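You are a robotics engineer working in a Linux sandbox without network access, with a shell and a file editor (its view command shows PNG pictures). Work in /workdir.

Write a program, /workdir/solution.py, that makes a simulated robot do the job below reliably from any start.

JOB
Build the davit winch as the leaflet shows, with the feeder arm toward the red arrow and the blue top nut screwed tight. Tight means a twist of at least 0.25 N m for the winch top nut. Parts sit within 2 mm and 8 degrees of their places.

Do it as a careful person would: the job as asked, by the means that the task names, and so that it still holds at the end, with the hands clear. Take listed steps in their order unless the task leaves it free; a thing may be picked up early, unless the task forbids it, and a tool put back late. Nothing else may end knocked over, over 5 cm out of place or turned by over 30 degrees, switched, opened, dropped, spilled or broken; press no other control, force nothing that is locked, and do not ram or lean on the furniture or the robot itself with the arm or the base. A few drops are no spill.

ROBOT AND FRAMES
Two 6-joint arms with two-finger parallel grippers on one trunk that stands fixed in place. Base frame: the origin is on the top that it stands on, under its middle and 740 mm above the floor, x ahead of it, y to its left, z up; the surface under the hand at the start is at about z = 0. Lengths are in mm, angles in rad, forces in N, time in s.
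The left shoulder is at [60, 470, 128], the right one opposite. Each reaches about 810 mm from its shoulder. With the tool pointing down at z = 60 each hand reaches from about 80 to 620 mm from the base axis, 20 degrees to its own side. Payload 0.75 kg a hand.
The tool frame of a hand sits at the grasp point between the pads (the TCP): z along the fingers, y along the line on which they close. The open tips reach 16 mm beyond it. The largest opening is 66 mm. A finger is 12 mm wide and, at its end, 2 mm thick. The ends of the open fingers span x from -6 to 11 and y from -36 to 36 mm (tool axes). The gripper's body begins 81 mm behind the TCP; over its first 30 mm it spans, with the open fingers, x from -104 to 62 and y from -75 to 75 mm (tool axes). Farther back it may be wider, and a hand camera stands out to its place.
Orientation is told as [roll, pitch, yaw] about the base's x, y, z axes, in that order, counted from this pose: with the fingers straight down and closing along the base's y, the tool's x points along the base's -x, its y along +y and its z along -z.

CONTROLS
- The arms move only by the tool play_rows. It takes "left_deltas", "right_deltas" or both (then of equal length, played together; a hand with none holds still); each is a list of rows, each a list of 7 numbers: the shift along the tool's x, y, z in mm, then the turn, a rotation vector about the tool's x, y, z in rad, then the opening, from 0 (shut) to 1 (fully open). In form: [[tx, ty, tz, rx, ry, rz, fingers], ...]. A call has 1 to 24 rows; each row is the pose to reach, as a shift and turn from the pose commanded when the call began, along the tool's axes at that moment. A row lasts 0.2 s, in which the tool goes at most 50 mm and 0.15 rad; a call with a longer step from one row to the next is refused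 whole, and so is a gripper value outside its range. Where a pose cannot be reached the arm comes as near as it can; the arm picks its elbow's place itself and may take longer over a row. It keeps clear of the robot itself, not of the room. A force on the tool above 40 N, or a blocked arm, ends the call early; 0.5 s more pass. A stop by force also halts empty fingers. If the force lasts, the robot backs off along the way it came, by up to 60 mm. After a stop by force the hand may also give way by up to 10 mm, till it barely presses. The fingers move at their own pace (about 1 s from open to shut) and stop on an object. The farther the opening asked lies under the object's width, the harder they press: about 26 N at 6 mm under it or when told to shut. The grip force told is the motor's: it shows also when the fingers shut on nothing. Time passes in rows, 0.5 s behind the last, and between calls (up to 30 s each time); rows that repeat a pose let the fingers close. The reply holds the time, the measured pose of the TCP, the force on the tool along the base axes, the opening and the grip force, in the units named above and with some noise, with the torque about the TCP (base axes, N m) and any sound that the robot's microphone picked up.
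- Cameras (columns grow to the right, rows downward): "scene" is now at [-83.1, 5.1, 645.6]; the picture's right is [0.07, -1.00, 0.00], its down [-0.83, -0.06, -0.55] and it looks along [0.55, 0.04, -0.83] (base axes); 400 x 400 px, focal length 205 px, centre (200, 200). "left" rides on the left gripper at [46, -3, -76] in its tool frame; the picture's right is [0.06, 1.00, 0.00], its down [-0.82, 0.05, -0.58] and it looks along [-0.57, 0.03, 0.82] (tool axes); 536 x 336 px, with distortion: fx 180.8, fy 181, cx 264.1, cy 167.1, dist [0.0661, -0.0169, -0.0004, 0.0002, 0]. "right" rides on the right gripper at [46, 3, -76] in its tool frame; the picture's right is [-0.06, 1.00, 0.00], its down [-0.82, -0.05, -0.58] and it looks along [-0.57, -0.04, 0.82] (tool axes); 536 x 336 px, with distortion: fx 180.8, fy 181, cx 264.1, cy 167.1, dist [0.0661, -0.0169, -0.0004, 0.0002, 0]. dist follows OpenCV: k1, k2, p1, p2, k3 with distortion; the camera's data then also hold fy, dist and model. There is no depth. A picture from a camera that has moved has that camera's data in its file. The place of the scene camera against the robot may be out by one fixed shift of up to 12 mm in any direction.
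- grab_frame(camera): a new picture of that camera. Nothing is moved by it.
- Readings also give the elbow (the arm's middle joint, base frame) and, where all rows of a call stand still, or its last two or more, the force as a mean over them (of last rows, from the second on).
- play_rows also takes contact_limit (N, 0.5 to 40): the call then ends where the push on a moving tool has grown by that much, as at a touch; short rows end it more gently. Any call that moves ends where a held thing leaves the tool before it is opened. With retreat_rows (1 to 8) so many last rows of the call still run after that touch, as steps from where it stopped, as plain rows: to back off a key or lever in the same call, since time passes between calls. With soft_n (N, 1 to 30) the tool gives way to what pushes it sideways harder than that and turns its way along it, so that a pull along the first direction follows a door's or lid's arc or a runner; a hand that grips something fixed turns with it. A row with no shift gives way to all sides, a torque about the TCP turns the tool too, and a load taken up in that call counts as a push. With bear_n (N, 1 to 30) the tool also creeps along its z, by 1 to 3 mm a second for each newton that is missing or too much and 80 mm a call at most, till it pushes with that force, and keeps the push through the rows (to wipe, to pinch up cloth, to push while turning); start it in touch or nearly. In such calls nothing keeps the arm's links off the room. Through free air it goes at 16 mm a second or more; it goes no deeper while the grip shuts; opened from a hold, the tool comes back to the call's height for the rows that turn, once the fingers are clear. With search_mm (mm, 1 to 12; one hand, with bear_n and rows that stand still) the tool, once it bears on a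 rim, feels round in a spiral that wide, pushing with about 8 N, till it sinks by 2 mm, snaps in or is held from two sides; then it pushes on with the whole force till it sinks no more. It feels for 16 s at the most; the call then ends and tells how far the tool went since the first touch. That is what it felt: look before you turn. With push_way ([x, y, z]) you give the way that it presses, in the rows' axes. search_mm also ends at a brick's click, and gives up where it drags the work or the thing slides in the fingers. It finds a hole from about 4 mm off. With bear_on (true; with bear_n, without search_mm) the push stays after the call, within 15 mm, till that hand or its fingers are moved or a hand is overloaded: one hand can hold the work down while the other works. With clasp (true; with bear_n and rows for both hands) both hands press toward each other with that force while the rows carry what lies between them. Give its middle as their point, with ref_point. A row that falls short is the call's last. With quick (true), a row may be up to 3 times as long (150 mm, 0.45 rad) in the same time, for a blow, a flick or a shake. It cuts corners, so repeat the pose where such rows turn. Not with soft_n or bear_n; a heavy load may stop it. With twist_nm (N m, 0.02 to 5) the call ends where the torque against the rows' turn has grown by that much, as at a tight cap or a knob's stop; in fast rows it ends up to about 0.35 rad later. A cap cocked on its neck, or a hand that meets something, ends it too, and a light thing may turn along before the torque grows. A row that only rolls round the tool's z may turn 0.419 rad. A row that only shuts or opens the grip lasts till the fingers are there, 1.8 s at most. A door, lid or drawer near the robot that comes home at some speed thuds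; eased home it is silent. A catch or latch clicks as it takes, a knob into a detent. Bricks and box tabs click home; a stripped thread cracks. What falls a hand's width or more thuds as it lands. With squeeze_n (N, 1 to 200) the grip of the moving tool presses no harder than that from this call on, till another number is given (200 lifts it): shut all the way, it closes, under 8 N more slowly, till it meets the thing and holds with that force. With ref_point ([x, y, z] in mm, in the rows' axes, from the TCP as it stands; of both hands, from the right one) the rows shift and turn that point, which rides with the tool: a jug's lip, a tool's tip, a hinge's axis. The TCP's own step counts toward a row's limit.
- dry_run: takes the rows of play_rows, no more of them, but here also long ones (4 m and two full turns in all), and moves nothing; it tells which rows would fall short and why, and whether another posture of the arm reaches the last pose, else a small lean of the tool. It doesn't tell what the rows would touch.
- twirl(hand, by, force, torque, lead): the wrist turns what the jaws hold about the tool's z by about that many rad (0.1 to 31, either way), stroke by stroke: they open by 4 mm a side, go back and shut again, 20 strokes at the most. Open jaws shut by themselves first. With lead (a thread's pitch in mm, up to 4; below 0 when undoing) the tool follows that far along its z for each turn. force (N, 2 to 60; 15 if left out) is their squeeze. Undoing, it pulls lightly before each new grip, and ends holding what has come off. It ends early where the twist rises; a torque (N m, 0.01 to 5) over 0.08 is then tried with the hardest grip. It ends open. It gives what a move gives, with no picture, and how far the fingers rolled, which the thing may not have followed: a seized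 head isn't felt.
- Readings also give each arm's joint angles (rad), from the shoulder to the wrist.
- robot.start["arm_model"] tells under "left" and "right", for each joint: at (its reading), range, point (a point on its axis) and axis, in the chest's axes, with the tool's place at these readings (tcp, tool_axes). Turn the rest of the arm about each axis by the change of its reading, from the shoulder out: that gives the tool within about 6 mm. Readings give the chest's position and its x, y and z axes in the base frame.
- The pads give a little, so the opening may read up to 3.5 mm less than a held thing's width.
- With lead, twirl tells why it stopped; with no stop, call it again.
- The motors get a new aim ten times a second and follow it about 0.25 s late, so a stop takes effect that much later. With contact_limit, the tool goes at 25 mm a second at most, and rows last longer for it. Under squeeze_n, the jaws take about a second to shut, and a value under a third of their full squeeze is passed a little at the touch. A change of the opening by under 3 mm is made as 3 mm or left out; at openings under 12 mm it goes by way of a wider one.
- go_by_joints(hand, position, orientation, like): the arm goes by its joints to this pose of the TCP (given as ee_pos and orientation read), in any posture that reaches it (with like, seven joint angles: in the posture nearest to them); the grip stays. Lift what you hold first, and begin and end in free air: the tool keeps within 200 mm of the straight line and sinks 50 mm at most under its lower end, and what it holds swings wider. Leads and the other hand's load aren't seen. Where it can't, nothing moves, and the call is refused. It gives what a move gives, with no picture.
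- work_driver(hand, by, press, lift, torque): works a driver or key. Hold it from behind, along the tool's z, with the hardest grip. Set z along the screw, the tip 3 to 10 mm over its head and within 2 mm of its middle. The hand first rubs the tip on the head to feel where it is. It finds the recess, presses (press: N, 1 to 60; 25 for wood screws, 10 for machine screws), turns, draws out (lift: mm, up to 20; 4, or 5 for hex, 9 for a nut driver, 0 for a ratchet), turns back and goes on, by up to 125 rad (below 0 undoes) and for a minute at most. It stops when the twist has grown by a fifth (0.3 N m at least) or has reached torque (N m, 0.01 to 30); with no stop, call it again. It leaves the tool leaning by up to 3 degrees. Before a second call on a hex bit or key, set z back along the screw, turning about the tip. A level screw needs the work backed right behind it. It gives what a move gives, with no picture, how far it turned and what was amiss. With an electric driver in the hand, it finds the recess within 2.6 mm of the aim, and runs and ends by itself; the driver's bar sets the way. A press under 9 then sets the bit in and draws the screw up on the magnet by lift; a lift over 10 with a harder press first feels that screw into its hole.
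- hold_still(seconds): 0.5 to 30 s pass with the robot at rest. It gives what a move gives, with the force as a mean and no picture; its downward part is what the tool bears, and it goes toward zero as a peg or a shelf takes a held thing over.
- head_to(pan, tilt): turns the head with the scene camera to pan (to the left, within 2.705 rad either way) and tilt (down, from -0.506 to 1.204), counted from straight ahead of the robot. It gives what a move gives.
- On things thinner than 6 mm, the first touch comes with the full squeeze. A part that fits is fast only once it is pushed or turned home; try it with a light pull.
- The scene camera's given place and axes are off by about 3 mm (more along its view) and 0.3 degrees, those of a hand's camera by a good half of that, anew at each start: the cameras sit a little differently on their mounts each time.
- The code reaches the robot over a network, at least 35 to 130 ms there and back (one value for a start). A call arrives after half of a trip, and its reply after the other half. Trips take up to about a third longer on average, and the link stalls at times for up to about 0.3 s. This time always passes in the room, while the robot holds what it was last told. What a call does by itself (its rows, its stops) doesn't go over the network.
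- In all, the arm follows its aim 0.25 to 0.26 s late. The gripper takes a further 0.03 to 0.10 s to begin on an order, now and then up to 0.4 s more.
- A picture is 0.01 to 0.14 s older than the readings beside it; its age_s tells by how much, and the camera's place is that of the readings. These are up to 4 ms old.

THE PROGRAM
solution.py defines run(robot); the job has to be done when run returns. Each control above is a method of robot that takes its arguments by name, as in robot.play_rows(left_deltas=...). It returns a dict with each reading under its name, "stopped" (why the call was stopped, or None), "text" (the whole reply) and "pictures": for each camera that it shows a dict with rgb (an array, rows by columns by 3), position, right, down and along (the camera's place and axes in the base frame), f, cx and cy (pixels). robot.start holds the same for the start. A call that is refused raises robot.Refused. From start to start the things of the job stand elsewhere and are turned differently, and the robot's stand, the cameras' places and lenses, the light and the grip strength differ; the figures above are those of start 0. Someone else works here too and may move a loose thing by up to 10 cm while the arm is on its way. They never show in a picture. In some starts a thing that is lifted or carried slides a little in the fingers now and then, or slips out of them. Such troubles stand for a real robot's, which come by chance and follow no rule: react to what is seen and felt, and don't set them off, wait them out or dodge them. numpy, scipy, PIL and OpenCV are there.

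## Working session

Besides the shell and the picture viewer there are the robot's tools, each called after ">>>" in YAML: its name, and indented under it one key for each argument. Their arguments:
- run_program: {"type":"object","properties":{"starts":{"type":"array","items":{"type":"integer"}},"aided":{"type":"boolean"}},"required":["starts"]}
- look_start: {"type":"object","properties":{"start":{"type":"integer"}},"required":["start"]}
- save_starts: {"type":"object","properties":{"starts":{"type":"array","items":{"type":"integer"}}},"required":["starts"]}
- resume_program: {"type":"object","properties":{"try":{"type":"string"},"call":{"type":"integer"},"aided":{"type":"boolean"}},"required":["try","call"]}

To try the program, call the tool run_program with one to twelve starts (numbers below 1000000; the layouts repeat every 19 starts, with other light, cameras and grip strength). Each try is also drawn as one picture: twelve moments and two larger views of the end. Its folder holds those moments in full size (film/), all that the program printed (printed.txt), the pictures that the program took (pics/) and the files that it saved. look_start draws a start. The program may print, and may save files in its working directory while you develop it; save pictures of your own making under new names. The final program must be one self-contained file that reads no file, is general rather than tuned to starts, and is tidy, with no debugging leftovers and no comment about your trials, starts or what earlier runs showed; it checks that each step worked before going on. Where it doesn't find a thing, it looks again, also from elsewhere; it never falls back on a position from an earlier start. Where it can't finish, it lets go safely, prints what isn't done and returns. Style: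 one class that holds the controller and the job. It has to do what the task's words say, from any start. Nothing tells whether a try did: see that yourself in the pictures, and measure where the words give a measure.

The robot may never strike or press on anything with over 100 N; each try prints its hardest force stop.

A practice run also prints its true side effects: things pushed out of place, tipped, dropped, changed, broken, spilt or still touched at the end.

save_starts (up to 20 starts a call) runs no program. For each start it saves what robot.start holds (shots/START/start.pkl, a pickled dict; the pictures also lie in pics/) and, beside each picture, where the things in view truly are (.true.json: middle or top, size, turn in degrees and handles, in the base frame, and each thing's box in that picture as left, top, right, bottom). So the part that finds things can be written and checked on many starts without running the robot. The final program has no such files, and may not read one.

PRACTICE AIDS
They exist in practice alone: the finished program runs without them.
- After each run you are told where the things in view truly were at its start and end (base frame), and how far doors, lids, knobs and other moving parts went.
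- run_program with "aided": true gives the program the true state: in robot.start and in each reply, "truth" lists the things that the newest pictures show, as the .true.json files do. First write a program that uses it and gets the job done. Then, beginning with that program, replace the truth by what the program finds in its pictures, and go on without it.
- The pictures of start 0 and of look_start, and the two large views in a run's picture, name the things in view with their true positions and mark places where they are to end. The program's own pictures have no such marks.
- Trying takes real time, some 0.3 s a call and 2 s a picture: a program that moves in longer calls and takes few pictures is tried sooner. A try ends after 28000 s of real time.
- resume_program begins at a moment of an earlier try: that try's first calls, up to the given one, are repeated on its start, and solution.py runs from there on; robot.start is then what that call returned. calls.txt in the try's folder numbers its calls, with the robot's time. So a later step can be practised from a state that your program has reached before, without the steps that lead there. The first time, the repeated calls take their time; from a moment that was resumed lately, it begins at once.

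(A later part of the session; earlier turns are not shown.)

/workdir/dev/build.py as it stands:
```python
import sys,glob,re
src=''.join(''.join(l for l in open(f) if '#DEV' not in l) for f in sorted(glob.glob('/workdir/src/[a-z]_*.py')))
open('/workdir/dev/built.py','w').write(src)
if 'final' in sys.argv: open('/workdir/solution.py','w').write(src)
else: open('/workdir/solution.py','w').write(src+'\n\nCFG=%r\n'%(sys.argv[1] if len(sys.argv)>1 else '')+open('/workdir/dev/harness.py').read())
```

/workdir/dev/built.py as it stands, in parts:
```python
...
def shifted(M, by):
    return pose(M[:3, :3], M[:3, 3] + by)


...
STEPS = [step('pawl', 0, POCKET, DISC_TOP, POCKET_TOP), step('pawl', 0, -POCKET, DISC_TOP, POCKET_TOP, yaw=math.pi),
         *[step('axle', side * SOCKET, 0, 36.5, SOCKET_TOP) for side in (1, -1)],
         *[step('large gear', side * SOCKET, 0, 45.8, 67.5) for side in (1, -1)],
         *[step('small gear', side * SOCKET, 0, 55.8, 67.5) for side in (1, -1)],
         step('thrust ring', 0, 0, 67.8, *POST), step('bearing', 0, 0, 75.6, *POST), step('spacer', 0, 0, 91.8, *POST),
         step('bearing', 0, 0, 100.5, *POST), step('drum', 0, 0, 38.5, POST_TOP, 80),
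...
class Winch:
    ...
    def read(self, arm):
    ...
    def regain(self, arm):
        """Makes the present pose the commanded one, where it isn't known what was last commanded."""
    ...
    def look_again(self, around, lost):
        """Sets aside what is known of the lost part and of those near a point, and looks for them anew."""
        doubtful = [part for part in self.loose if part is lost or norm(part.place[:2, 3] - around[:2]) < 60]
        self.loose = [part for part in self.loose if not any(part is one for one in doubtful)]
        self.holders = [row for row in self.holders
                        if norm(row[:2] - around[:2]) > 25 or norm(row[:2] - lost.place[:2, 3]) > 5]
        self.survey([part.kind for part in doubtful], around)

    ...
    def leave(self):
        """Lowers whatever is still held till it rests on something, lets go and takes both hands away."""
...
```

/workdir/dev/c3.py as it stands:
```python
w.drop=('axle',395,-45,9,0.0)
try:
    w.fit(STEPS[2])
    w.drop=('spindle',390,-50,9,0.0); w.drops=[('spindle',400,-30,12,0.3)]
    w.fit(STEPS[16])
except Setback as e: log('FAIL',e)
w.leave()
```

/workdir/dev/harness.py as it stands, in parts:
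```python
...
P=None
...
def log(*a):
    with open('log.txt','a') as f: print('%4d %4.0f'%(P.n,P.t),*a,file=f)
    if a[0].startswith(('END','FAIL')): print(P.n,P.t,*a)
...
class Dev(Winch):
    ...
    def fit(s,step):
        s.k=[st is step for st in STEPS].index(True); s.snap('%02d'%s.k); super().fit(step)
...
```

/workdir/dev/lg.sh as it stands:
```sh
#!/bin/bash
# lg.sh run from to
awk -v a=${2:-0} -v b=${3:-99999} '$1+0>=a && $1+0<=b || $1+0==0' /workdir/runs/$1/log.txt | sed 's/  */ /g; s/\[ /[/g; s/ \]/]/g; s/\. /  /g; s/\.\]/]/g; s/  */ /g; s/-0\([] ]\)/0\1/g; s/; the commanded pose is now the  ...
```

```bash
cd /workdir; grep -n "def upgrade" -A16 dev/harness.py; cat > dev/c4.py <<'EOF'
P.n=111
a=w.arms[0]; part=a.held; a.held=None; a.opening=30.8; a.parked=True
w.reply=P.start if hasattr(P,'start') else w.reply
w.drop=None; w.drops=[]
w.leaflet=shifted(w.leaflet,np.array([10,-10,0.]))
for arm in w.arms: w.read(arm); w.regain(arm)
try:
    w.look_again(np.array([400,-30,0.]),part)
    w.fit(STEPS[16])
except Setback as e: log('FAIL',e)
w.leave()
EOF
python3 dev/build.py "draw=0,resume='036_start104/st/r0104.pkl',code='c4.py',calls=330"; sed -n 1,45p dev/harness.py | cut -c1-220
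```

```text
26:def upgrade(w):
27-    for a in w.arms:
28-        if len(a.errors)<26: a.errors=np.r_[a.errors,0,0,0]; a.doubt=np.pad(a.doubt,(0,3)); a.doubt[20:]=0; a.doubt[:,20:]=0
29-    for p in w.loose+w.fitted: p.form=(FALLEN if getattr(p.form,'standing',None) else ASKEW if getattr(p.form,'askew',0) else BARE if SHAPES[p.kind].holder and not p.form.holder else SHAPES)[p.kind]
30-    w.letdowns=[]; w.failed_holds=[]
31-BARE={k:f for k,f in STRAYS if not f.askew and not f.standing}
32-ASKEW={k:f for k,f in STRAYS if f.askew}
33-def log(*a):
34-    with open('log.txt','a') as f: print('%4d %4.0f'%(P.n,P.t),*a,file=f)
35-    if a[0].startswith(('END','FAIL')): print(P.n,P.t,*a)
36-_fit=fit_outline
37-def fit_outline(view,outline,*a,**k):
38-    r=_fit(view,outline,*a,**k)
39-    if hasattr(view,'marks'): view.marks.append((r.pose,outline(inverse(r.pose)[:3,3]),r.support,view.blind.copy(),r.count))
40-    return r
41-_observe=observe
42-def observe(arm,view,outline,place,spread,*a,**k):
import sys,pickle,time,os,traceback,copy
np.set_printoptions(precision=2,suppress=True,linewidth=200)
OPT=eval('dict(%s)'%CFG)
class Proxy:
    press=told=0
    def __init__(s,r,n=0): s.r=r; s.start=r.start; s.Refused=r.Refused; s.n=n; s.t=0; s.view=None
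    def __getattr__(s,k):
        def f(**kw):
            if s.n>OPT.get('calls',1600): raise RuntimeError('call budget')
            try: rep=getattr(s.r,k)(**kw)
            except s.Refused as e: log('REFUSED',k,str(e)[:300]); raise
            s.press=max(s.press,float(str(rep.get('hardest press of base, trunk or arm so far','0')).split()[0]))
            if s.press>s.told: s.told=s.press; log('PRESS',s.press)
            for a in rep:
                if 'sound' in a or 'heard' in a or 'micro' in a: log('SOUND',a,rep[a])
            s.n+=1; s.t=rep.get('t',s.t)
            o={a:b for a,b in kw.items() if 'deltas' not in a and a!='camera'}
            if k=='go_by_joints': log('   regain',kw['hand'],np.round(np.array(rep[kw['hand']+'_ee_pos'])-kw['position'],1),rep['stopped'] or '')
            elif k!='grab_frame' and (o or rep.get('stopped') or 'short' in rep['text'] or 'note' in rep['text'].lower()):
                keys=[a for a in rep if a not in('stopped','text','pictures')]
                log('   CALL',k,{a:(np.round(b,2).tolist() if isinstance(b,list) else b) for a,b in o.items()},'| stopped:',rep.get('stopped'),'|',' '.join(l for l in rep['text'].split('\n') if not any(l.startswith(a+':'
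            return rep
        return f
P=None
FALLEN={k:f for k,f in STRAYS if f.standing}
def upgrade(w):
    for a in w.arms:
        if len(a.errors)<26: a.errors=np.r_[a.errors,0,0,0]; a.doubt=np.pad(a.doubt,(0,3)); a.doubt[20:]=0; a.doubt[:,20:]=0
    for p in w.loose+w.fitted: p.form=(FALLEN if getattr(p.form,'standing',None) else ASKEW if getattr(p.form,'askew',0) else BARE if SHAPES[p.kind].holder and not p.form.holder else SHAPES)[p.kind]
    w.letdowns=[]; w.failed_holds=[]
BARE={k:f for k,f in STRAYS if not f.askew and not f.standing}
ASKEW={k:f for k,f in STRAYS if f.askew}
def log(*a):
    with open('log.txt','a') as f: print('%4d %4.0f'%(P.n,P.t),*a,file=f)
    if a[0].startswith(('END','FAIL')): print(P.n,P.t,*a)
_fit=fit_outline
def fit_outline(view,outline,*a,**k):
    r=_fit(view,outline,*a,**k)
    if hasattr(view,'marks'): view.marks.append((r.pose,outline(inverse(r.pose)[:3,3]),r.support,view.blind.copy(),r.count))
    return r
_observe=observe
def observe(arm,view,outline,place,spread,*a,**k):
    r=_observe(arm,view,outline,place,spread,*a,**k); observe.last=r; observe.support=view.marks[-1][2] if getattr(view,'marks',None) else 0
    return r
def flush():
```

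>>> resume_program:
  try: "036_start104"
  call: 111

```text
start 104: the program ran to its end; ended at 427 s after 109 calls; force stops 0; side effects: none; picture: runs/037_start104/film.png
truly, at the start (base frame, mm): gear axle middle [339.0, -120.0, 25.0], turned 45.0 degrees; large winch gear middle [297.0, -163.0, 14.0], turned 45.0 degrees; small winch gear middle [251.0, -209.0, 14.0], turned 45.0 degrees; winch pawl middle [209.0, -251.0, 19.0], turned 45.0 degrees; gear axle middle [297.0, -78.0, 25.0], turned 45.0 degrees; large winch gear middle [255.0, -120.0, 14.0], turned 45.0 degrees; small winch gear middle [209.0, -166.0, 14.0], turned 45.0 degrees; thrust ring middle [233.0, -28.0, 13.0], turned 45.0 degrees; roller bearing middle [177.0, -85.0, 17.0], turned 45.0 degrees; bearing spacer middle [124.0, -138.0, 14.0], turned 45.0 degrees; roller bearing middle [124.0, -32.0, 17.0], turned 45.0 degrees; winch drum middle [453.0, 240.0, 49.0], turned 45.0 degrees; black tailing jaw middle [544.0, 106.0, 16.0], turned 45.0 degrees; grey tailing jaw middle [619.0, 180.0, 16.0], turned 45.0 degrees; line feeder arm middle [590.0, 300.0, 30.0], turned 45.0 degrees; winch spindle middle [182.0, 30.0, 58.0], turned 45.0 degrees
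truly, at the end (base frame, mm): gear axle middle [339.0, -120.0, 25.0], turned 45.0 degrees; large winch gear middle [297.0, -163.0, 14.0], turned 45.0 degrees; small winch gear middle [251.0, -209.0, 14.0], turned 45.0 degrees; large winch gear middle [255.0, -120.0, 14.0], turned 45.0 degrees; small winch gear middle [209.0, -166.0, 14.0], turned 45.0 degrees; thrust ring middle [233.0, -28.0, 13.0], turned 45.0 degrees; roller bearing middle [177.0, -85.0, 17.0], turned 45.0 degrees; bearing spacer middle [124.0, -138.0, 14.0], turned 45.0 degrees; roller bearing middle [124.0, -32.0, 17.0], turned 45.0 degrees; winch drum middle [453.0, 240.0, 49.0], turned 45.0 degrees; black tailing jaw middle [544.0, 106.0, 16.0], turned 45.0 degrees; grey tailing jaw middle [619.0, 180.0, 16.0], turned 45.0 degrees; line feeder arm middle [590.0, 300.0, 30.0], turned 45.0 degrees; winch spindle middle [357.0, 74.0, 125.0], turned 79.0 degrees; winch top nut middle [679.0, 240.0, 16.0], turned 45.0 degrees; winch leaflet middle [170.0, 223.0, 133.0], turned 45.0 degrees
truly, parts that move: blue mailer left front ear turns from 90 (shut) to 0 (open) degrees: -0 at the start, -0 to -0 on the way, -0 at the end
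spindle: it is not where it was
spindle: it is not where it was
220 426.9 END wall 432
```

```bash
cd /workdir; dev/lg.sh 037_start104 | cut -c1-200 | head -90
```

```text
 112 188 regain left [0 0.1 -0.9] 
 113 189 regain right [0.2 0 -0.5] 
 116 194 travel right [430 -68 165] miss [0.1 0 -0.9]
 117 194 right ped 0.79/242 odd 1.2 d [0.6 -0.6 -0.5]
 118 203 travel right [262 -65 165] miss [0.2 0.6 0]
 119 203 right ped 0.82/247 odd 0.7 d [-0.4 0.1 0.2]
 120 210 travel right [262 -215 165] miss [0.8 0.1 -0.4]
 121 210 right ped 0.85/239 odd 0.5 d [-0.1 0.2 -0.2]
 122 216 travel right [465 -13 159] miss [-1.2 -0.8 -1.5]
 123 216 right ped 0.84/133 odd 0.7 d [0 -0.1 -0.1]
 124 224 travel right [207 20 165] miss [0.7 -0.5 0.1]
 125 224 right ped 0.90/72 odd 0.7 d [0.5 0.1 -0.1]
 126 232 travel right [119 -213 165] miss [0.1 -0.6 -0.6]
 127 232 right ped 0.79/193 odd 0.8 d [-0.3 0.2 0.2]
 127 232 found spindle [119.4 -189.2 9] 0.0 1.21
 127 232 SNAP 16
 127 232 PLAN spindle right cost 8.8 link 169 tilt 10.0 yaw 80.0 70.0 from [119 -189] to [182 -132 9] 2.1s
 128 240 travel right [120 -188 163] miss [0.3 0.1 -1.1]
 129 240 part 0.52/53 odd 1.6 at [121.2 -178.2] 0.0 moved [1.7 10.9] arm [0 0 -0.5] | ped none 1.00
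 129 240 RETRY plan
 129 240 PLAN spindle left cost 8.2 link 21 tilt 36.0 yaw -100.0 -54.5 from [121 -178] to [363 83 76] 0.4s
 130 244 travel right [390 -480 300] miss [0.3 -0.3 -0.6]
 131 249 travel left [122 -174 163] miss [-0.5 0 0.9]
 132 249 SETBACK spindle it is not where it was
 132 249 SNAP r0132
 133 251 straight z 194.3 miss [0.2 0.6 -1] [0.1 -0.2 0.2] F [-3.5, 20.5, -6.3]
 136 254 travel left [187 -73 159] miss [0 0 0.8]
 137 254 left ped none 1.00
 138 266 travel left [134 -31 165] miss [1.7 -0.1 0.2]
 139 266 left ped none 0.00
 140 276 travel left [254 -128 148] miss [0.1 -0.1 1.1]
 141 276 left ped none 0.00
 142 283 travel left [172 40 165] miss [1.5 0.5 0.2]
 143 283 left ped 0.89/123 odd 0.9 d [-0.2 -0.5 -0.2]
 143 283 found spacer [132.5 -130.7 9] -0.0 1.84
 143 283 found pawl [175.4 -202 9] 44.1 1.75
 143 283 found spindle [124.6 -54.8 9] 0.0 1.20
 143 283 RECOVERED False
 143 283 PLAN spindle left cost 3.6 link 50 tilt 20.0 yaw -150.0 -54.5 from [125 -55] to [363 83 76] 0.6s
 144 295 travel left [126 -54 163] miss [0.2 -0.4 0.4]
 145 295 SETBACK spindle it is not where it was
 145 295 SNAP r0145
 146 297 straight z 193.8 miss [0.7 0 -1.1] [0 -0.1 -0.1] F [-4.4, 13.5, -4.8]
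 149 300 travel left [134 -31 165] miss [0.6 -0.1 0.7]
 150 300 left ped none 0.00
 151 309 travel left [172 40 165] miss [-0.6 -0.2 0.5]
 152 309 left ped 0.89/118 odd 0.8 d [0 -0.4 -0.1]
 153 316 travel left [187 -73 159] miss [-0.8 0.2 -0.4]
 154 316 left ped none 1.00
 155 326 travel left [108 -83 148] miss [-0.3 0.9 0.7]
 156 326 left ped none 0.00
 157 334 travel left [264 -26 165] miss [-0.6 -0.4 0]
 158 334 left ped 0.83/80 odd 0.9 d [-0.6 0.1 -0.1]
 158 334 found bearing [131.6 -25.3 9] 0.0 1.50
 158 334 found FALLEN spindle [440.4 -22.2 9] -163.5 1.25
 158 334 RECOVERED False
 158 334 PLAN spindle FALLEN rights=False right cost 14.1 link 245 tilt 10.0 yaw 16.5 -28.5 from [440 -22] to [75 -168 9] 1.4s
 159 346 travel left [390 480 300] miss [0.1 1 1]
 160 350 travel right [444 -21 85] miss [-0.3 0.9 -0.3]
 161 350 part 0.62/45 odd 0.5 at [439.1 -22.5] -163.9 moved [-1.3 -0.3] arm [0 0 0] | ped 0.79/61 odd 0.5 d [-0.3 0.2 0]
 162 352 straight z 52.8 miss [0 0.3 0.8] [0 0.1 0.2] F [2.8, 2.6, 4.2]
 162 352 nudge z 41.0 miss [0 0.3 0.8] [0 0.1 0.2]
 163 352 part 0.61/54 odd 0.7 at [439.5 -22.6] -163.8 moved [0.3 -0.1] arm [0 0 0] | ped 0.75/38 odd 0.6 d [-0.2 -0.2 -0.2]
 164 354 nudge z 22.2 miss [-0.5 0.3 0.9] [0 0 0.1]
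 165 354 part 0.62/55 odd 1.3 at [437.7 -23.1] -164.0 moved [-1.8 -0.6] arm [-0.1 -0.1 -0.3] | ped none 0.79
 166 356 nudge z 18.2 miss [-0.6 -0.6 -3.6] [0.1 0.4 -0.3]
 167 356 part 0.63/56 odd 1.2 at [437.8 -23.2] -164.0 moved [0.1 -0.1] arm [-0.2 -0.1 -0.4] | ped none 0.55
 168 357 nudge z 28.2 miss [-1.8 -0.2 -2.2] [-0.5 0.9 0]
 169 357 part 0.64/57 odd 0.7 at [437.8 -23.1] -164.0 moved [0 0] arm [-0.2 -0.1 -0.2] | ped none 0.70
 170 359 nudge z 22.2 miss [2.8 2.8 5.6] [0.1 0 -0.4]
 171 359 part 0.79/63 odd 0.8 at [437.9 -23.1] -164.0 moved [0.1 0] arm [-0.1 0 -0.1] | ped none 0.82
 172 360 nudge z 18.2 miss [0 0.5 -0.7] [-0.2 0.4 -0.2]
 173 360 part 0.65/58 odd 0.6 at [437.8 -23.2] -164.0 moved [-0.1 -0.1] arm [0.1 0 0] | ped none 0.71
 174 362 gap 0 -> 15.0 28.7
 175 364 straight z 41.7 miss [0.1 0.2 -1.5] [-0.2 0.1 0] F [2.0, 2.7, -8.1]
 176 364 watch ['0.50/36', '0.49/34', '0.51/35'] dgrip [0 0 0] [0 0 0] off [-249.1 -299.3 11] [0.4 -0.2 44.5] | ped none 0.74
 177 368 travel right [79 -170 55] miss [-0.8 -0.2 0.8]
 178 368 watch ['0.40/29', '0.57/40'] dgrip [0 0 0] [0 0 0] off [-0.1 0.6 25.9] [0 -0.1 0.2] | ped none 0.00
 180 369 watch ['0.47/34', '0.59/40'] dgrip [0 0 0] [0 0 0] off [-0.5 1.2 5.4] [0 0.2 0] | ped none 0.00
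 180 369 lower 15.0 -> 14.4 [-0.5 1.2] [0 0.2 0] F [0 3 3]
 182 371 watch ['0.46/33'] dgrip [0 0 0] [0 0 0] off [0.5 0.3 0] [-0.1 0 -0.2] | ped none 0.00
 182 371 lower 7.0 -> 9.0 [0.5 0.3] [-0.1 0 -0.2] F [-1 1 11]
 184 373 gap 29.0 -> 29.0 0.1
 185 374 straight z 54.3 miss [0.2 0.8 1.1] [0.3 -0.2 -0.2] F [0.6, -0.6, -6.4]
 185 374 PLAN spindle FALLEN rights=True right cost 8.8 link 272 tilt 50.0 yaw 151.5 -134.5 from [75 -168] to [363 83 76] 0.1s
 187 382 travel right [121 -193 84] miss [-0.1 -0.6 0.3]
 188 382 part 0.58/59 odd 0.8 at [73.4 -166.1] 150.8 moved [-1.7 1.7] arm [0 -0.2 -0.3] | ped none 0.00
 189 385 straight z 52.4 miss [0.8 -0.1 0.4] [-0.2 -0.1 0] F [2.4, 1.4, 5.2]
 189 385 nudge z 42.7 miss [0.8 -0.2 0.3] [-0.2 -0.1 0]
 190 385 part 0.60/59 odd 1.0 at [73.6 -166.2] 150.8 moved [0.2 -0.1] arm [0.4 0.1 -0.3] | ped none 0.00
```

```bash
cd /workdir; dev/lg.sh 037_start104 | cut -c1-170 | tail -32; diff -r src src_035 && echo same; python3 dev/build.py final; python3 -c "import ast;ast.parse(open('solution.py').read())"; wc solution.py; awk 'length>120' solution.py | wc -l; grep -nE "DEV|pickle|open\(|log\(" solution.py | head
```

```text
 189 385 nudge z 42.7 miss [0.8 -0.2 0.3] [-0.2 -0.1 0]
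 190 385 part 0.60/59 odd 1.0 at [73.6 -166.2] 150.8 moved [0.2 -0.1] arm [0.4 0.1 -0.3] | ped none 0.00
 191 386 nudge z 23.9 miss [1.6 -0.3 -0.6] [-0.2 -0.2 0.3]
 192 386 part 0.78/64 odd 0.7 at [73.8 -166.3] 150.9 moved [0.2 -0.1] arm [0 -0.1 -0.3] | ped none 0.00
 193 388 nudge z 19.9 miss [0.5 -2.5 -1.1] [-0.5 0.3 0]
 194 388 part 0.66/48 odd 1.0 at [73.5 -166.1] 151.0 moved [-0.2 0.2] arm [0 0 0.2] | ped none 0.00
 195 389 gap 0 -> 20.5 28.8
 196 391 straight z 42.9 miss [0 0 -0.3] [-0.1 -0.1 0] F [-1.7, 0.7, -9.3]
 197 391 watch ['0.38/21', '0.60/35', '0.69/40'] dgrip [-1.1 0 -0.5] [0 -0.3 0] off [383.5 -30.6 -51.3] [0 -0.3 -74.6] | ped none 0.00
 198 396 travel right [357 78 287] miss [1.1 0.4 -3.5]
 199 396 watch ['0.63/36', '0.72/41'] dgrip [0 0 0] [0 0 0] off [-0.4 0.9 107.4] [0.4 -0.2 -0.3] | ped 0.80/116 odd 1.1 d [0 0.4 0.6]
 201 398 watch ['0.68/39', '0.58/35'] dgrip [0 0 0] [0 0 0] off [0.4 -0.4 93.1] [0.3 -0.5 0.1] | ped 0.70/96 odd 1.0 d [0.4 0 0.2]
 201 398 lower 171.0 -> 168.6 [0.4 -0.4] [0.3 -0.5 0.1] F [10 25 8]
 203 399 watch ['0.63/36', '0.51/29'] dgrip [0 0 0] [0 0 0] off [0.4 -0.5 89.4] [0.1 -0.2 0] | ped 0.83/114 odd 0.4 d [0.1 0 0.1]
 203 399 lower 166.5 -> 164.9 [0.4 -0.5] [0.1 -0.2 0] F [10 23 7]
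 205 400 watch ['0.63/36', '0.50/29'] dgrip [0 0 0] [0 0 0] off [0.1 -1 87] [0.1 -0.2 0] | ped 0.73/102 odd 0.5 d [0 0 0.2]
 205 400 lower 163.0 -> 162.5 [0.1 -1] [0.1 -0.2 0] F [10 23 7]
 207 401 watch ['0.67/38'] dgrip [0 0 0] [0 0 0] off [0.1 -0.5 82.9] [-0.1 0.2 -0.1] | ped 0.75/102 odd 0.6 d [0.2 0 0.1]
 207 401 lower 156.0 -> 158.4 [0.1 -0.5] [-0.1 0.2 -0.1] F [9 22 7]
 209 403 watch ['0.56/32'] dgrip [0 0 0] [0 0 0] off [-0.7 -0.8 82.6] [-0.4 1.2 -0.1] | ped 0.56/80 odd 0.4 d [0 0 0.1]
 209 403 lower 146.4 -> 158.1 [-0.7 -0.8] [-0.4 1.2 -0.1] F [7 18 10]
 210 413  {'bear_n': 5,  'search_mm': 3} | stopped: None | 
 211 413 regain right [-0.2 0.2 -1.9] 
 212 413 watch ['0.47/21'] dgrip [0 0 0] [0 0 0] off [-1 0.9 -1.9] [-0.1 1.1 -0.3] | ped 0.75/112 odd 1.2 d [0.3 0.4 0.7]
 212 413 FELT [1.2 -0.4 -84.4] level 73.6 F [-1.4, -2.4, 7.0]
 214 415 watch ['0.51/22'] dgrip [0 0 0] [0 0 0] off [-1 0.9 -1.9] [-0.1 1.1 -0.2] | ped 0.71/106 odd 0.2 d [0 0 0]
 214 415 lower 73.5 -> 73.6 [-1 0.9] [-0.1 1.1 -0.2] F [0 1 6]
 216 417 gap 28.0 -> 27.5 0.0
 217 418 straight z 200.9 miss [0 -0.8 2.2] [0.2 -0.1 -0.1] F [0.7, 0.5, -7.5]
 218 418 SEEN spindle 0.88/42 [0.4 0.2 2] ped 0.78/138 odd 0.4 d [0.1 0 0.1]
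 220 427 travel right [390 -480 300] miss [-1 0.8 -0.3]
 220 427 END wall 432
same
 1909 12425 96160 solution.py
0
626:    r, g, b = np.moveaxis(np.log(rgb + 8), -1, 0)
```

```bash
cd /workdir; cat src/a_geometry.py src/b_vision.py
```

```text
"""Builds the davit winch from the kit on the mat, in the order of the leaflet.

The arms' readings are several millimetres and degrees off, so everything is located by fitting
the known outlines of the pedestal and the parts to the pictures of the hand cameras.
Lengths are in mm, angles in rad; poses are 4 x 4 matrices.
"""
import math
from types import SimpleNamespace as Record

import cv2
import numpy as np
from scipy.spatial.transform import Rotation

TURN = 2 * math.pi
UP = np.array([0.0, 0.0, 1.0])
POINTING_DOWN = np.diag([-1.0, 1.0, -1.0])


# ---------------------------------------------------------------- poses

def rot(axis, angle):
    """Rotation matrix about the x (0), y (1) or z (2) axis."""
    c, s = math.cos(angle), math.sin(angle)
    i, j = (axis + 1) % 3, (axis + 2) % 3
    R = np.eye(3)
    R[i, i], R[i, j], R[j, i], R[j, j] = c, -s, s, c
    return R


def pose(R=None, p=(0, 0, 0)):
    M = np.eye(4)
    if R is not None:
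        M[:3, :3] = R
    M[:3, 3] = p
    return M


def upright(p, yaw=0.0):
    return pose(rot(2, yaw), p)


def inverse(M):
    return pose(M[:3, :3].T, -M[:3, :3].T @ M[:3, 3])


def apply(M, points):
    return np.asarray(points) @ M[:3, :3].T + M[:3, 3]


def shifted(M, by):
    return pose(M[:3, :3], M[:3, 3] + by)


def from_vector(v):
    """Pose from a shift and a rotation vector."""
    return pose(cv2.Rodrigues(np.array(v[3:6], float))[0], v[:3])


def to_vector(M):
    return np.r_[M[:3, 3], Rotation.from_matrix(M[:3, :3]).as_rotvec()]


def skew(v):
    return np.array([[0, -v[2], v[1]], [v[2], 0, -v[0]], [-v[1], v[0], 0]])


def adjoint(M):
    """Carries a small motion (shift, turn) from the frame M to its parent."""
    A = np.zeros((6, 6))
    A[:3, :3] = A[3:, 3:] = M[:3, :3]
    A[:3, 3:] = skew(M[:3, 3]) @ M[:3, :3]
    return A


def wrap(angle, period=TURN):
    return (angle + period / 2) % period - period / 2


def yaw_of(M):
    return math.atan2(M[1, 0], M[0, 0])


def heading(angle):
    return np.array([math.cos(angle), math.sin(angle), 0.0])


def tool_axes(yaw, tilt):
    """Fingers pointing down, their tips swung forward by tilt; the camera is behind them."""
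    return rot(2, yaw) @ rot(1, -tilt) @ POINTING_DOWN


def block(xs, ys, zs):
    return np.stack(np.meshgrid(xs, ys, zs), -1).reshape(-1, 3).astype(float)


def norm(v):
    return np.linalg.norm(v, axis=-1)


# ---------------------------------------------------------------- arm kinematics
# Joints: waist, shoulder, elbow, forearm roll, wrist pitch, wrist roll.

WRIST_TO_TOOL = np.array([[0.0, 0, 1], [0, 1, 0], [-1, 0, 0]])


def arm_dimensions(model, chest):
    points = np.array(model['point'], float)
    shoulder, elbow, wrist = points[1], points[3], points[5]
    upper = elbow - shoulder
    return Record(shoulder=shoulder + chest, upper=norm(upper), fore=norm(wrist - elbow),
                  hand=norm(np.array(model['tcp']) - wrist),
                  bend=math.acos(upper[2] / norm(upper)) - model['at'][1],
                  limits=np.array(model['range'])[[0, 1, 3, 4, 5, 6]])


def forward(arm, q):
    """The tool's pose, and a point on and the direction of each joint's axis."""
    waist = rot(2, q[0])
    lean = q[1] + arm.bend
    elbow = arm.shoulder + arm.upper * (waist @ [math.sin(lean), 0, math.cos(lean)])
    fore = waist @ rot(1, q[1] + q[2] - math.pi / 2)
    wrist = elbow + arm.fore * fore[:, 0]
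    rolled = fore @ rot(0, q[3])
    hand = rolled @ rot(1, q[4]) @ rot(0, q[5])
    points = np.array([arm.shoulder, arm.shoulder, elbow, wrist, wrist, wrist])
    axes = np.array([UP, waist[:, 1], waist[:, 1], fore[:, 0], rolled[:, 1], hand[:, 0]])
    return pose(hand @ WRIST_TO_TOOL, wrist + arm.hand * hand[:, 0]), points, axes


def joints_for(arm, tool):
    """Joint angles with the elbow up and the wrist bent down; None if out of reach."""
    x, y, z = tool[:3, 3] - arm.hand * tool[:3, 2] - arm.shoulder
    out, span = math.hypot(x, y), math.sqrt(x * x + y * y + z * z)
    if not 120 < span < arm.upper + arm.fore - 0.5:
        return None
    rise = math.atan2(z, out) + math.acos((arm.upper ** 2 + span ** 2 - arm.fore ** 2) / (2 * arm.upper * span))
    slope = math.atan2(z - arm.upper * math.sin(rise), out - arm.upper * math.cos(rise))
    waist, shoulder = math.atan2(y, x), math.pi / 2 - rise - arm.bend
    W = (rot(2, waist) @ rot(1, -slope)).T @ tool[:3, :3] @ WRIST_TO_TOOL.T
    return np.array([waist, shoulder, math.pi / 2 - slope - shoulder, math.atan2(W[1, 0], -W[2, 0]),
                     math.acos(min(1.0, max(-1.0, W[0, 0]))), math.atan2(W[0, 1], W[0, 2])])


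def jacobian(tool, points, axes):
    """Motion of the tool (shift, turn; base axes) for each joint."""
    return np.vstack([np.cross(axes, tool[:3, 3] - points).T, axes.T])
from a_geometry import *  #DEV


# ---------------------------------------------------------------- cameras

def camera_pose(picture):
    U, _, V = np.linalg.svd(np.c_[picture['right'], picture['down'], picture['along']])
    return pose(U @ V, picture['position'])


def make_view(picture):
    rgb = np.asarray(picture['rgb'], np.uint8)
    return Record(rgb=rgb, soft=cv2.GaussianBlur(rgb.astype(np.float32), (0, 0), 0.6),
                  focal=np.array([picture['f'], picture.get('fy', picture['f'])], float),
                  centre=np.array([picture['cx'], picture['cy']], float),
                  dist=np.array(picture.get('dist', np.zeros(5)), float),
                  camera=camera_pose(picture), blind=np.zeros(rgb.shape[:2], np.uint8))


def project(view, points):
    """Pixels of points that are given in the camera's frame."""
    depth = np.maximum(points[..., 2], 1e-3)
    x, y = points[..., 0] / depth, points[..., 1] / depth
    k1, k2, p1, p2, k3 = view.dist
    r2 = np.minimum(x * x + y * y, 3.2)
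    k = 1 + r2 * (k1 + r2 * (k2 + r2 * k3))
    near = r2 < 3.2
    u = x * k + near * (2 * p1 * x * y + p2 * (r2 + 2 * x * x))
    v = y * k + near * (p1 * (r2 + 2 * y * y) + 2 * p2 * x * y)
    return np.stack([u, v], -1) * view.focal + view.centre


def pixels_of(view, points):
    return project(view, apply(inverse(view.camera), points))


def in_sight(view, uv, margin=3):
    h, w = view.blind.shape
    ok = (uv[..., 0] > margin) & (uv[..., 0] < w - 1 - margin) & (uv[..., 1] > margin) & (uv[..., 1] < h - 1 - margin)
    at = np.round(uv[ok]).astype(int)
    ok[ok] = view.blind[at[:, 1], at[:, 0]] == 0
    return ok


def sample(image, uv):
    uv = np.clip(uv, -1000, 2000).astype(np.float32)
    grid = uv if uv.ndim == 3 else uv[:, None]
    values = cv2.remap(image, grid, None, cv2.INTER_LINEAR, borderMode=cv2.BORDER_REPLICATE)
    return values if uv.ndim == 3 else values[:, 0]


def blot(view, points, grow):
    """Marks the convex hull of these points (camera's frame) as hidden."""
    hull = cv2.convexHull(np.clip(np.round(project(view, points)), -3000, 3000).astype(np.int32))
    cv2.fillConvexPoly(view.blind, hull, 1)
    cv2.polylines(view.blind, [hull], True, 1, grow)


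def tints(rgb):
    """How green, how warm and how red each pixel is, whatever its brightness."""
    r, g, b = rgb[..., 0], rgb[..., 1], rgb[..., 2]
    level = (r + g + b) / 3 + 8
    return np.stack([(g - (r + b) / 2) / level, (r - b) / level, (r - g) / level], -1)


# ---------------------------------------------------------------- outlines
# An outline is an array of rows: a point on an edge and the edge's direction there.

def rim(radius, z, centre=(0, 0), count=None):
    count = count or int(np.clip(radius * 2.2, 16, 56))
    a = (np.arange(count) + 0.5) * 2 * math.pi / count
    return np.c_[centre[0] + radius * np.cos(a), centre[1] + radius * np.sin(a), np.full(count, z),
                 -np.sin(a), np.cos(a), 0 * a]


def segment(a, b, count, skip=0.12):
    a, b = np.array(a, float), np.array(b, float)
    along = np.linspace(skip, 1 - skip, count)[:, None] if count > 1 else np.array([[0.5]])
    return np.c_[a + (b - a) * along, np.tile((b - a) / norm(b - a), (count, 1))]


def loop(corners, z, spacing, skip=0.12):
    corners = np.c_[np.array(corners, float), np.full(len(corners), z)]
    return np.vstack([segment(a, b, max(1, round(norm(b - a) / spacing)), skip)
                      for a, b in zip(corners, np.roll(corners, -1, 0))])


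def flanks(radius, low, high, eye, centre=(0, 0), count=8):
    """The two lines where an upright cylinder turns away from the eye."""
    away = eye[:2] - centre
    middle, half = math.atan2(away[1], away[0]), math.acos(min(1.0, radius / max(norm(away), 1e-6)))
    feet = [np.r_[centre, 0] + radius * heading(middle + side * half) for side in (1, -1)]
    return np.vstack([segment(foot + low * UP, foot + high * UP, count) for foot in feet])


def facing(edges, eye, sign=1):
    """Those points of a counter-clockwise edge whose outer wall faces the eye (or faces away)."""
    outward = np.c_[edges[:, 4], -edges[:, 3]]
    return edges[sign * ((eye[:2] - edges[:, :2]) * outward).sum(1) > 0]


def behind(points, eye, cylinders, pad=0.0):
    """Which points are hidden by upright cylinders, each given as (x, y, radius, bottom, top)."""
    way = eye - points
    rise = np.where(abs(way[:, 2]) < 1e-6, 1e-6, way[:, 2])
    hidden = np.zeros(len(points), bool)
    for x, y, radius, low, high in cylinders:
        a, b = (low + 0.3 - points[:, 2]) / rise, (high - 0.3 - points[:, 2]) / rise
        enter, leave = np.maximum(np.minimum(a, b), 0), np.minimum(np.maximum(a, b), 1)
        off = points[:, :2] - (x, y)
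        t = np.clip(-(off * way[:, :2]).sum(1) / ((way[:, :2] ** 2).sum(1) + 1e-9), enter, np.maximum(enter, leave))
        own = (norm(off) < radius + 0.5) & (points[:, 2] > low - 0.5) & (points[:, 2] < high + 0.5)
        hidden |= (leave > enter) & (norm(off + t[:, None] * way[:, :2]) < np.where(own, radius - 0.2, radius + pad))
    return hidden


def nearest_edges(view, uv, normals, reach):
    """For each pixel: the offset to the likeliest edge along its normal, and that edge's contrast."""
    steps = np.arange(-reach - 1, reach + 1.01, 0.5)
    colours = sample(view.soft, uv[:, None] + steps[None, :, None] * normals[:, None])
    slope = norm(colours[:, 2:] - colours[:, :-2])
    steps = steps[1:-1]
    inner = slope[:, 1:-1]
    merit = inner * ((inner >= slope[:, :-2]) & (inner >= slope[:, 2:])) * np.exp(-(steps[1:-1] / reach) ** 2)
    rows, best = np.arange(len(uv)), merit.argmax(1) + 1
    a, b, c = slope[rows, best - 1], slope[rows, best], slope[rows, best + 1]
    offsets = steps[best] + 0.5 * np.clip(0.5 * (a - c) / np.minimum(a - 2 * b + c, -1e-6), -0.5, 0.5)
    level = colours[rows, best + 1].mean(1) + 25
    return offsets, np.where(merit.max(1) > 0, b / level, 0)


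def fit_outline(view, outline, seen_at, spread, reaches, first=None, frame=None):
    """Fits a pose in the camera's frame so that the outline lies on the picture's edges.

    outline(eye) gives the edges that show from the eye's place. seen_at is the expected pose, and spread
    its covariance for small motions of frame (the thing's own frame unless another is given).
    """
    frame = seen_at if frame is None else frame
    within = inverse(frame) @ seen_at
    motion = np.zeros(6) if first is None else to_vector(inverse(frame) @ first @ inverse(within))
    prior = np.linalg.inv(spread)
    result = Record(pose=seen_at, spread=spread, support=0.0, count=0)
    for reach in reaches:
        M = frame @ from_vector(motion) @ within
        edges = outline(inverse(M)[:3, 3])
        points = apply(M, edges[:, :3])
        uv = project(view, points)
        ok = (points[:, 2] > 15) & in_sight(view, uv)
        if ok.sum() < 6:
            return result
        edges, points, uv = edges[ok], points[ok], uv[ok]
        along = project(view, points + 0.2 * edges[:, 3:6] @ M[:3, :3].T) - uv
        normals = np.c_[-along[:, 1], along[:, 0]] / (norm(along)[:, None] + 1e-9)
        offsets, contrast = nearest_edges(view, uv, normals, reach)
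        pull = np.stack([((project(view, points + 0.05 * axis) - uv) * normals).sum(1) / 0.05
                         for axis in frame[:3, :3].T], 1)
        J = np.c_[pull, np.cross(apply(inverse(frame), points) - motion[:3], pull)]
        trust = np.clip((contrast - 0.04) / 0.16, 0, 1) / 0.6 ** 2
        step = np.zeros(6)
        for scale in max(0.45, reach / 5) * np.array([2.5, 1.6, 1, 1]):
            weight = trust / (1 + ((offsets - J @ step) / scale) ** 2) ** 2
            information = J.T @ (weight[:, None] * J) + prior
            step = np.linalg.solve(information, J.T @ (weight * offsets) - prior @ motion)
        motion = motion + step
        agrees = (abs(offsets - J @ step) < 0.8) & (contrast > 0.07)
        result = Record(pose=frame @ from_vector(motion) @ within, spread=np.linalg.inv(information),
                        support=float(agrees.mean()), count=int(agrees.sum()))
    return result


def spread_of(shift, turn):
    return np.diag(np.r_[np.broadcast_to(shift, 3), np.broadcast_to(turn, 3)] ** 2)
```

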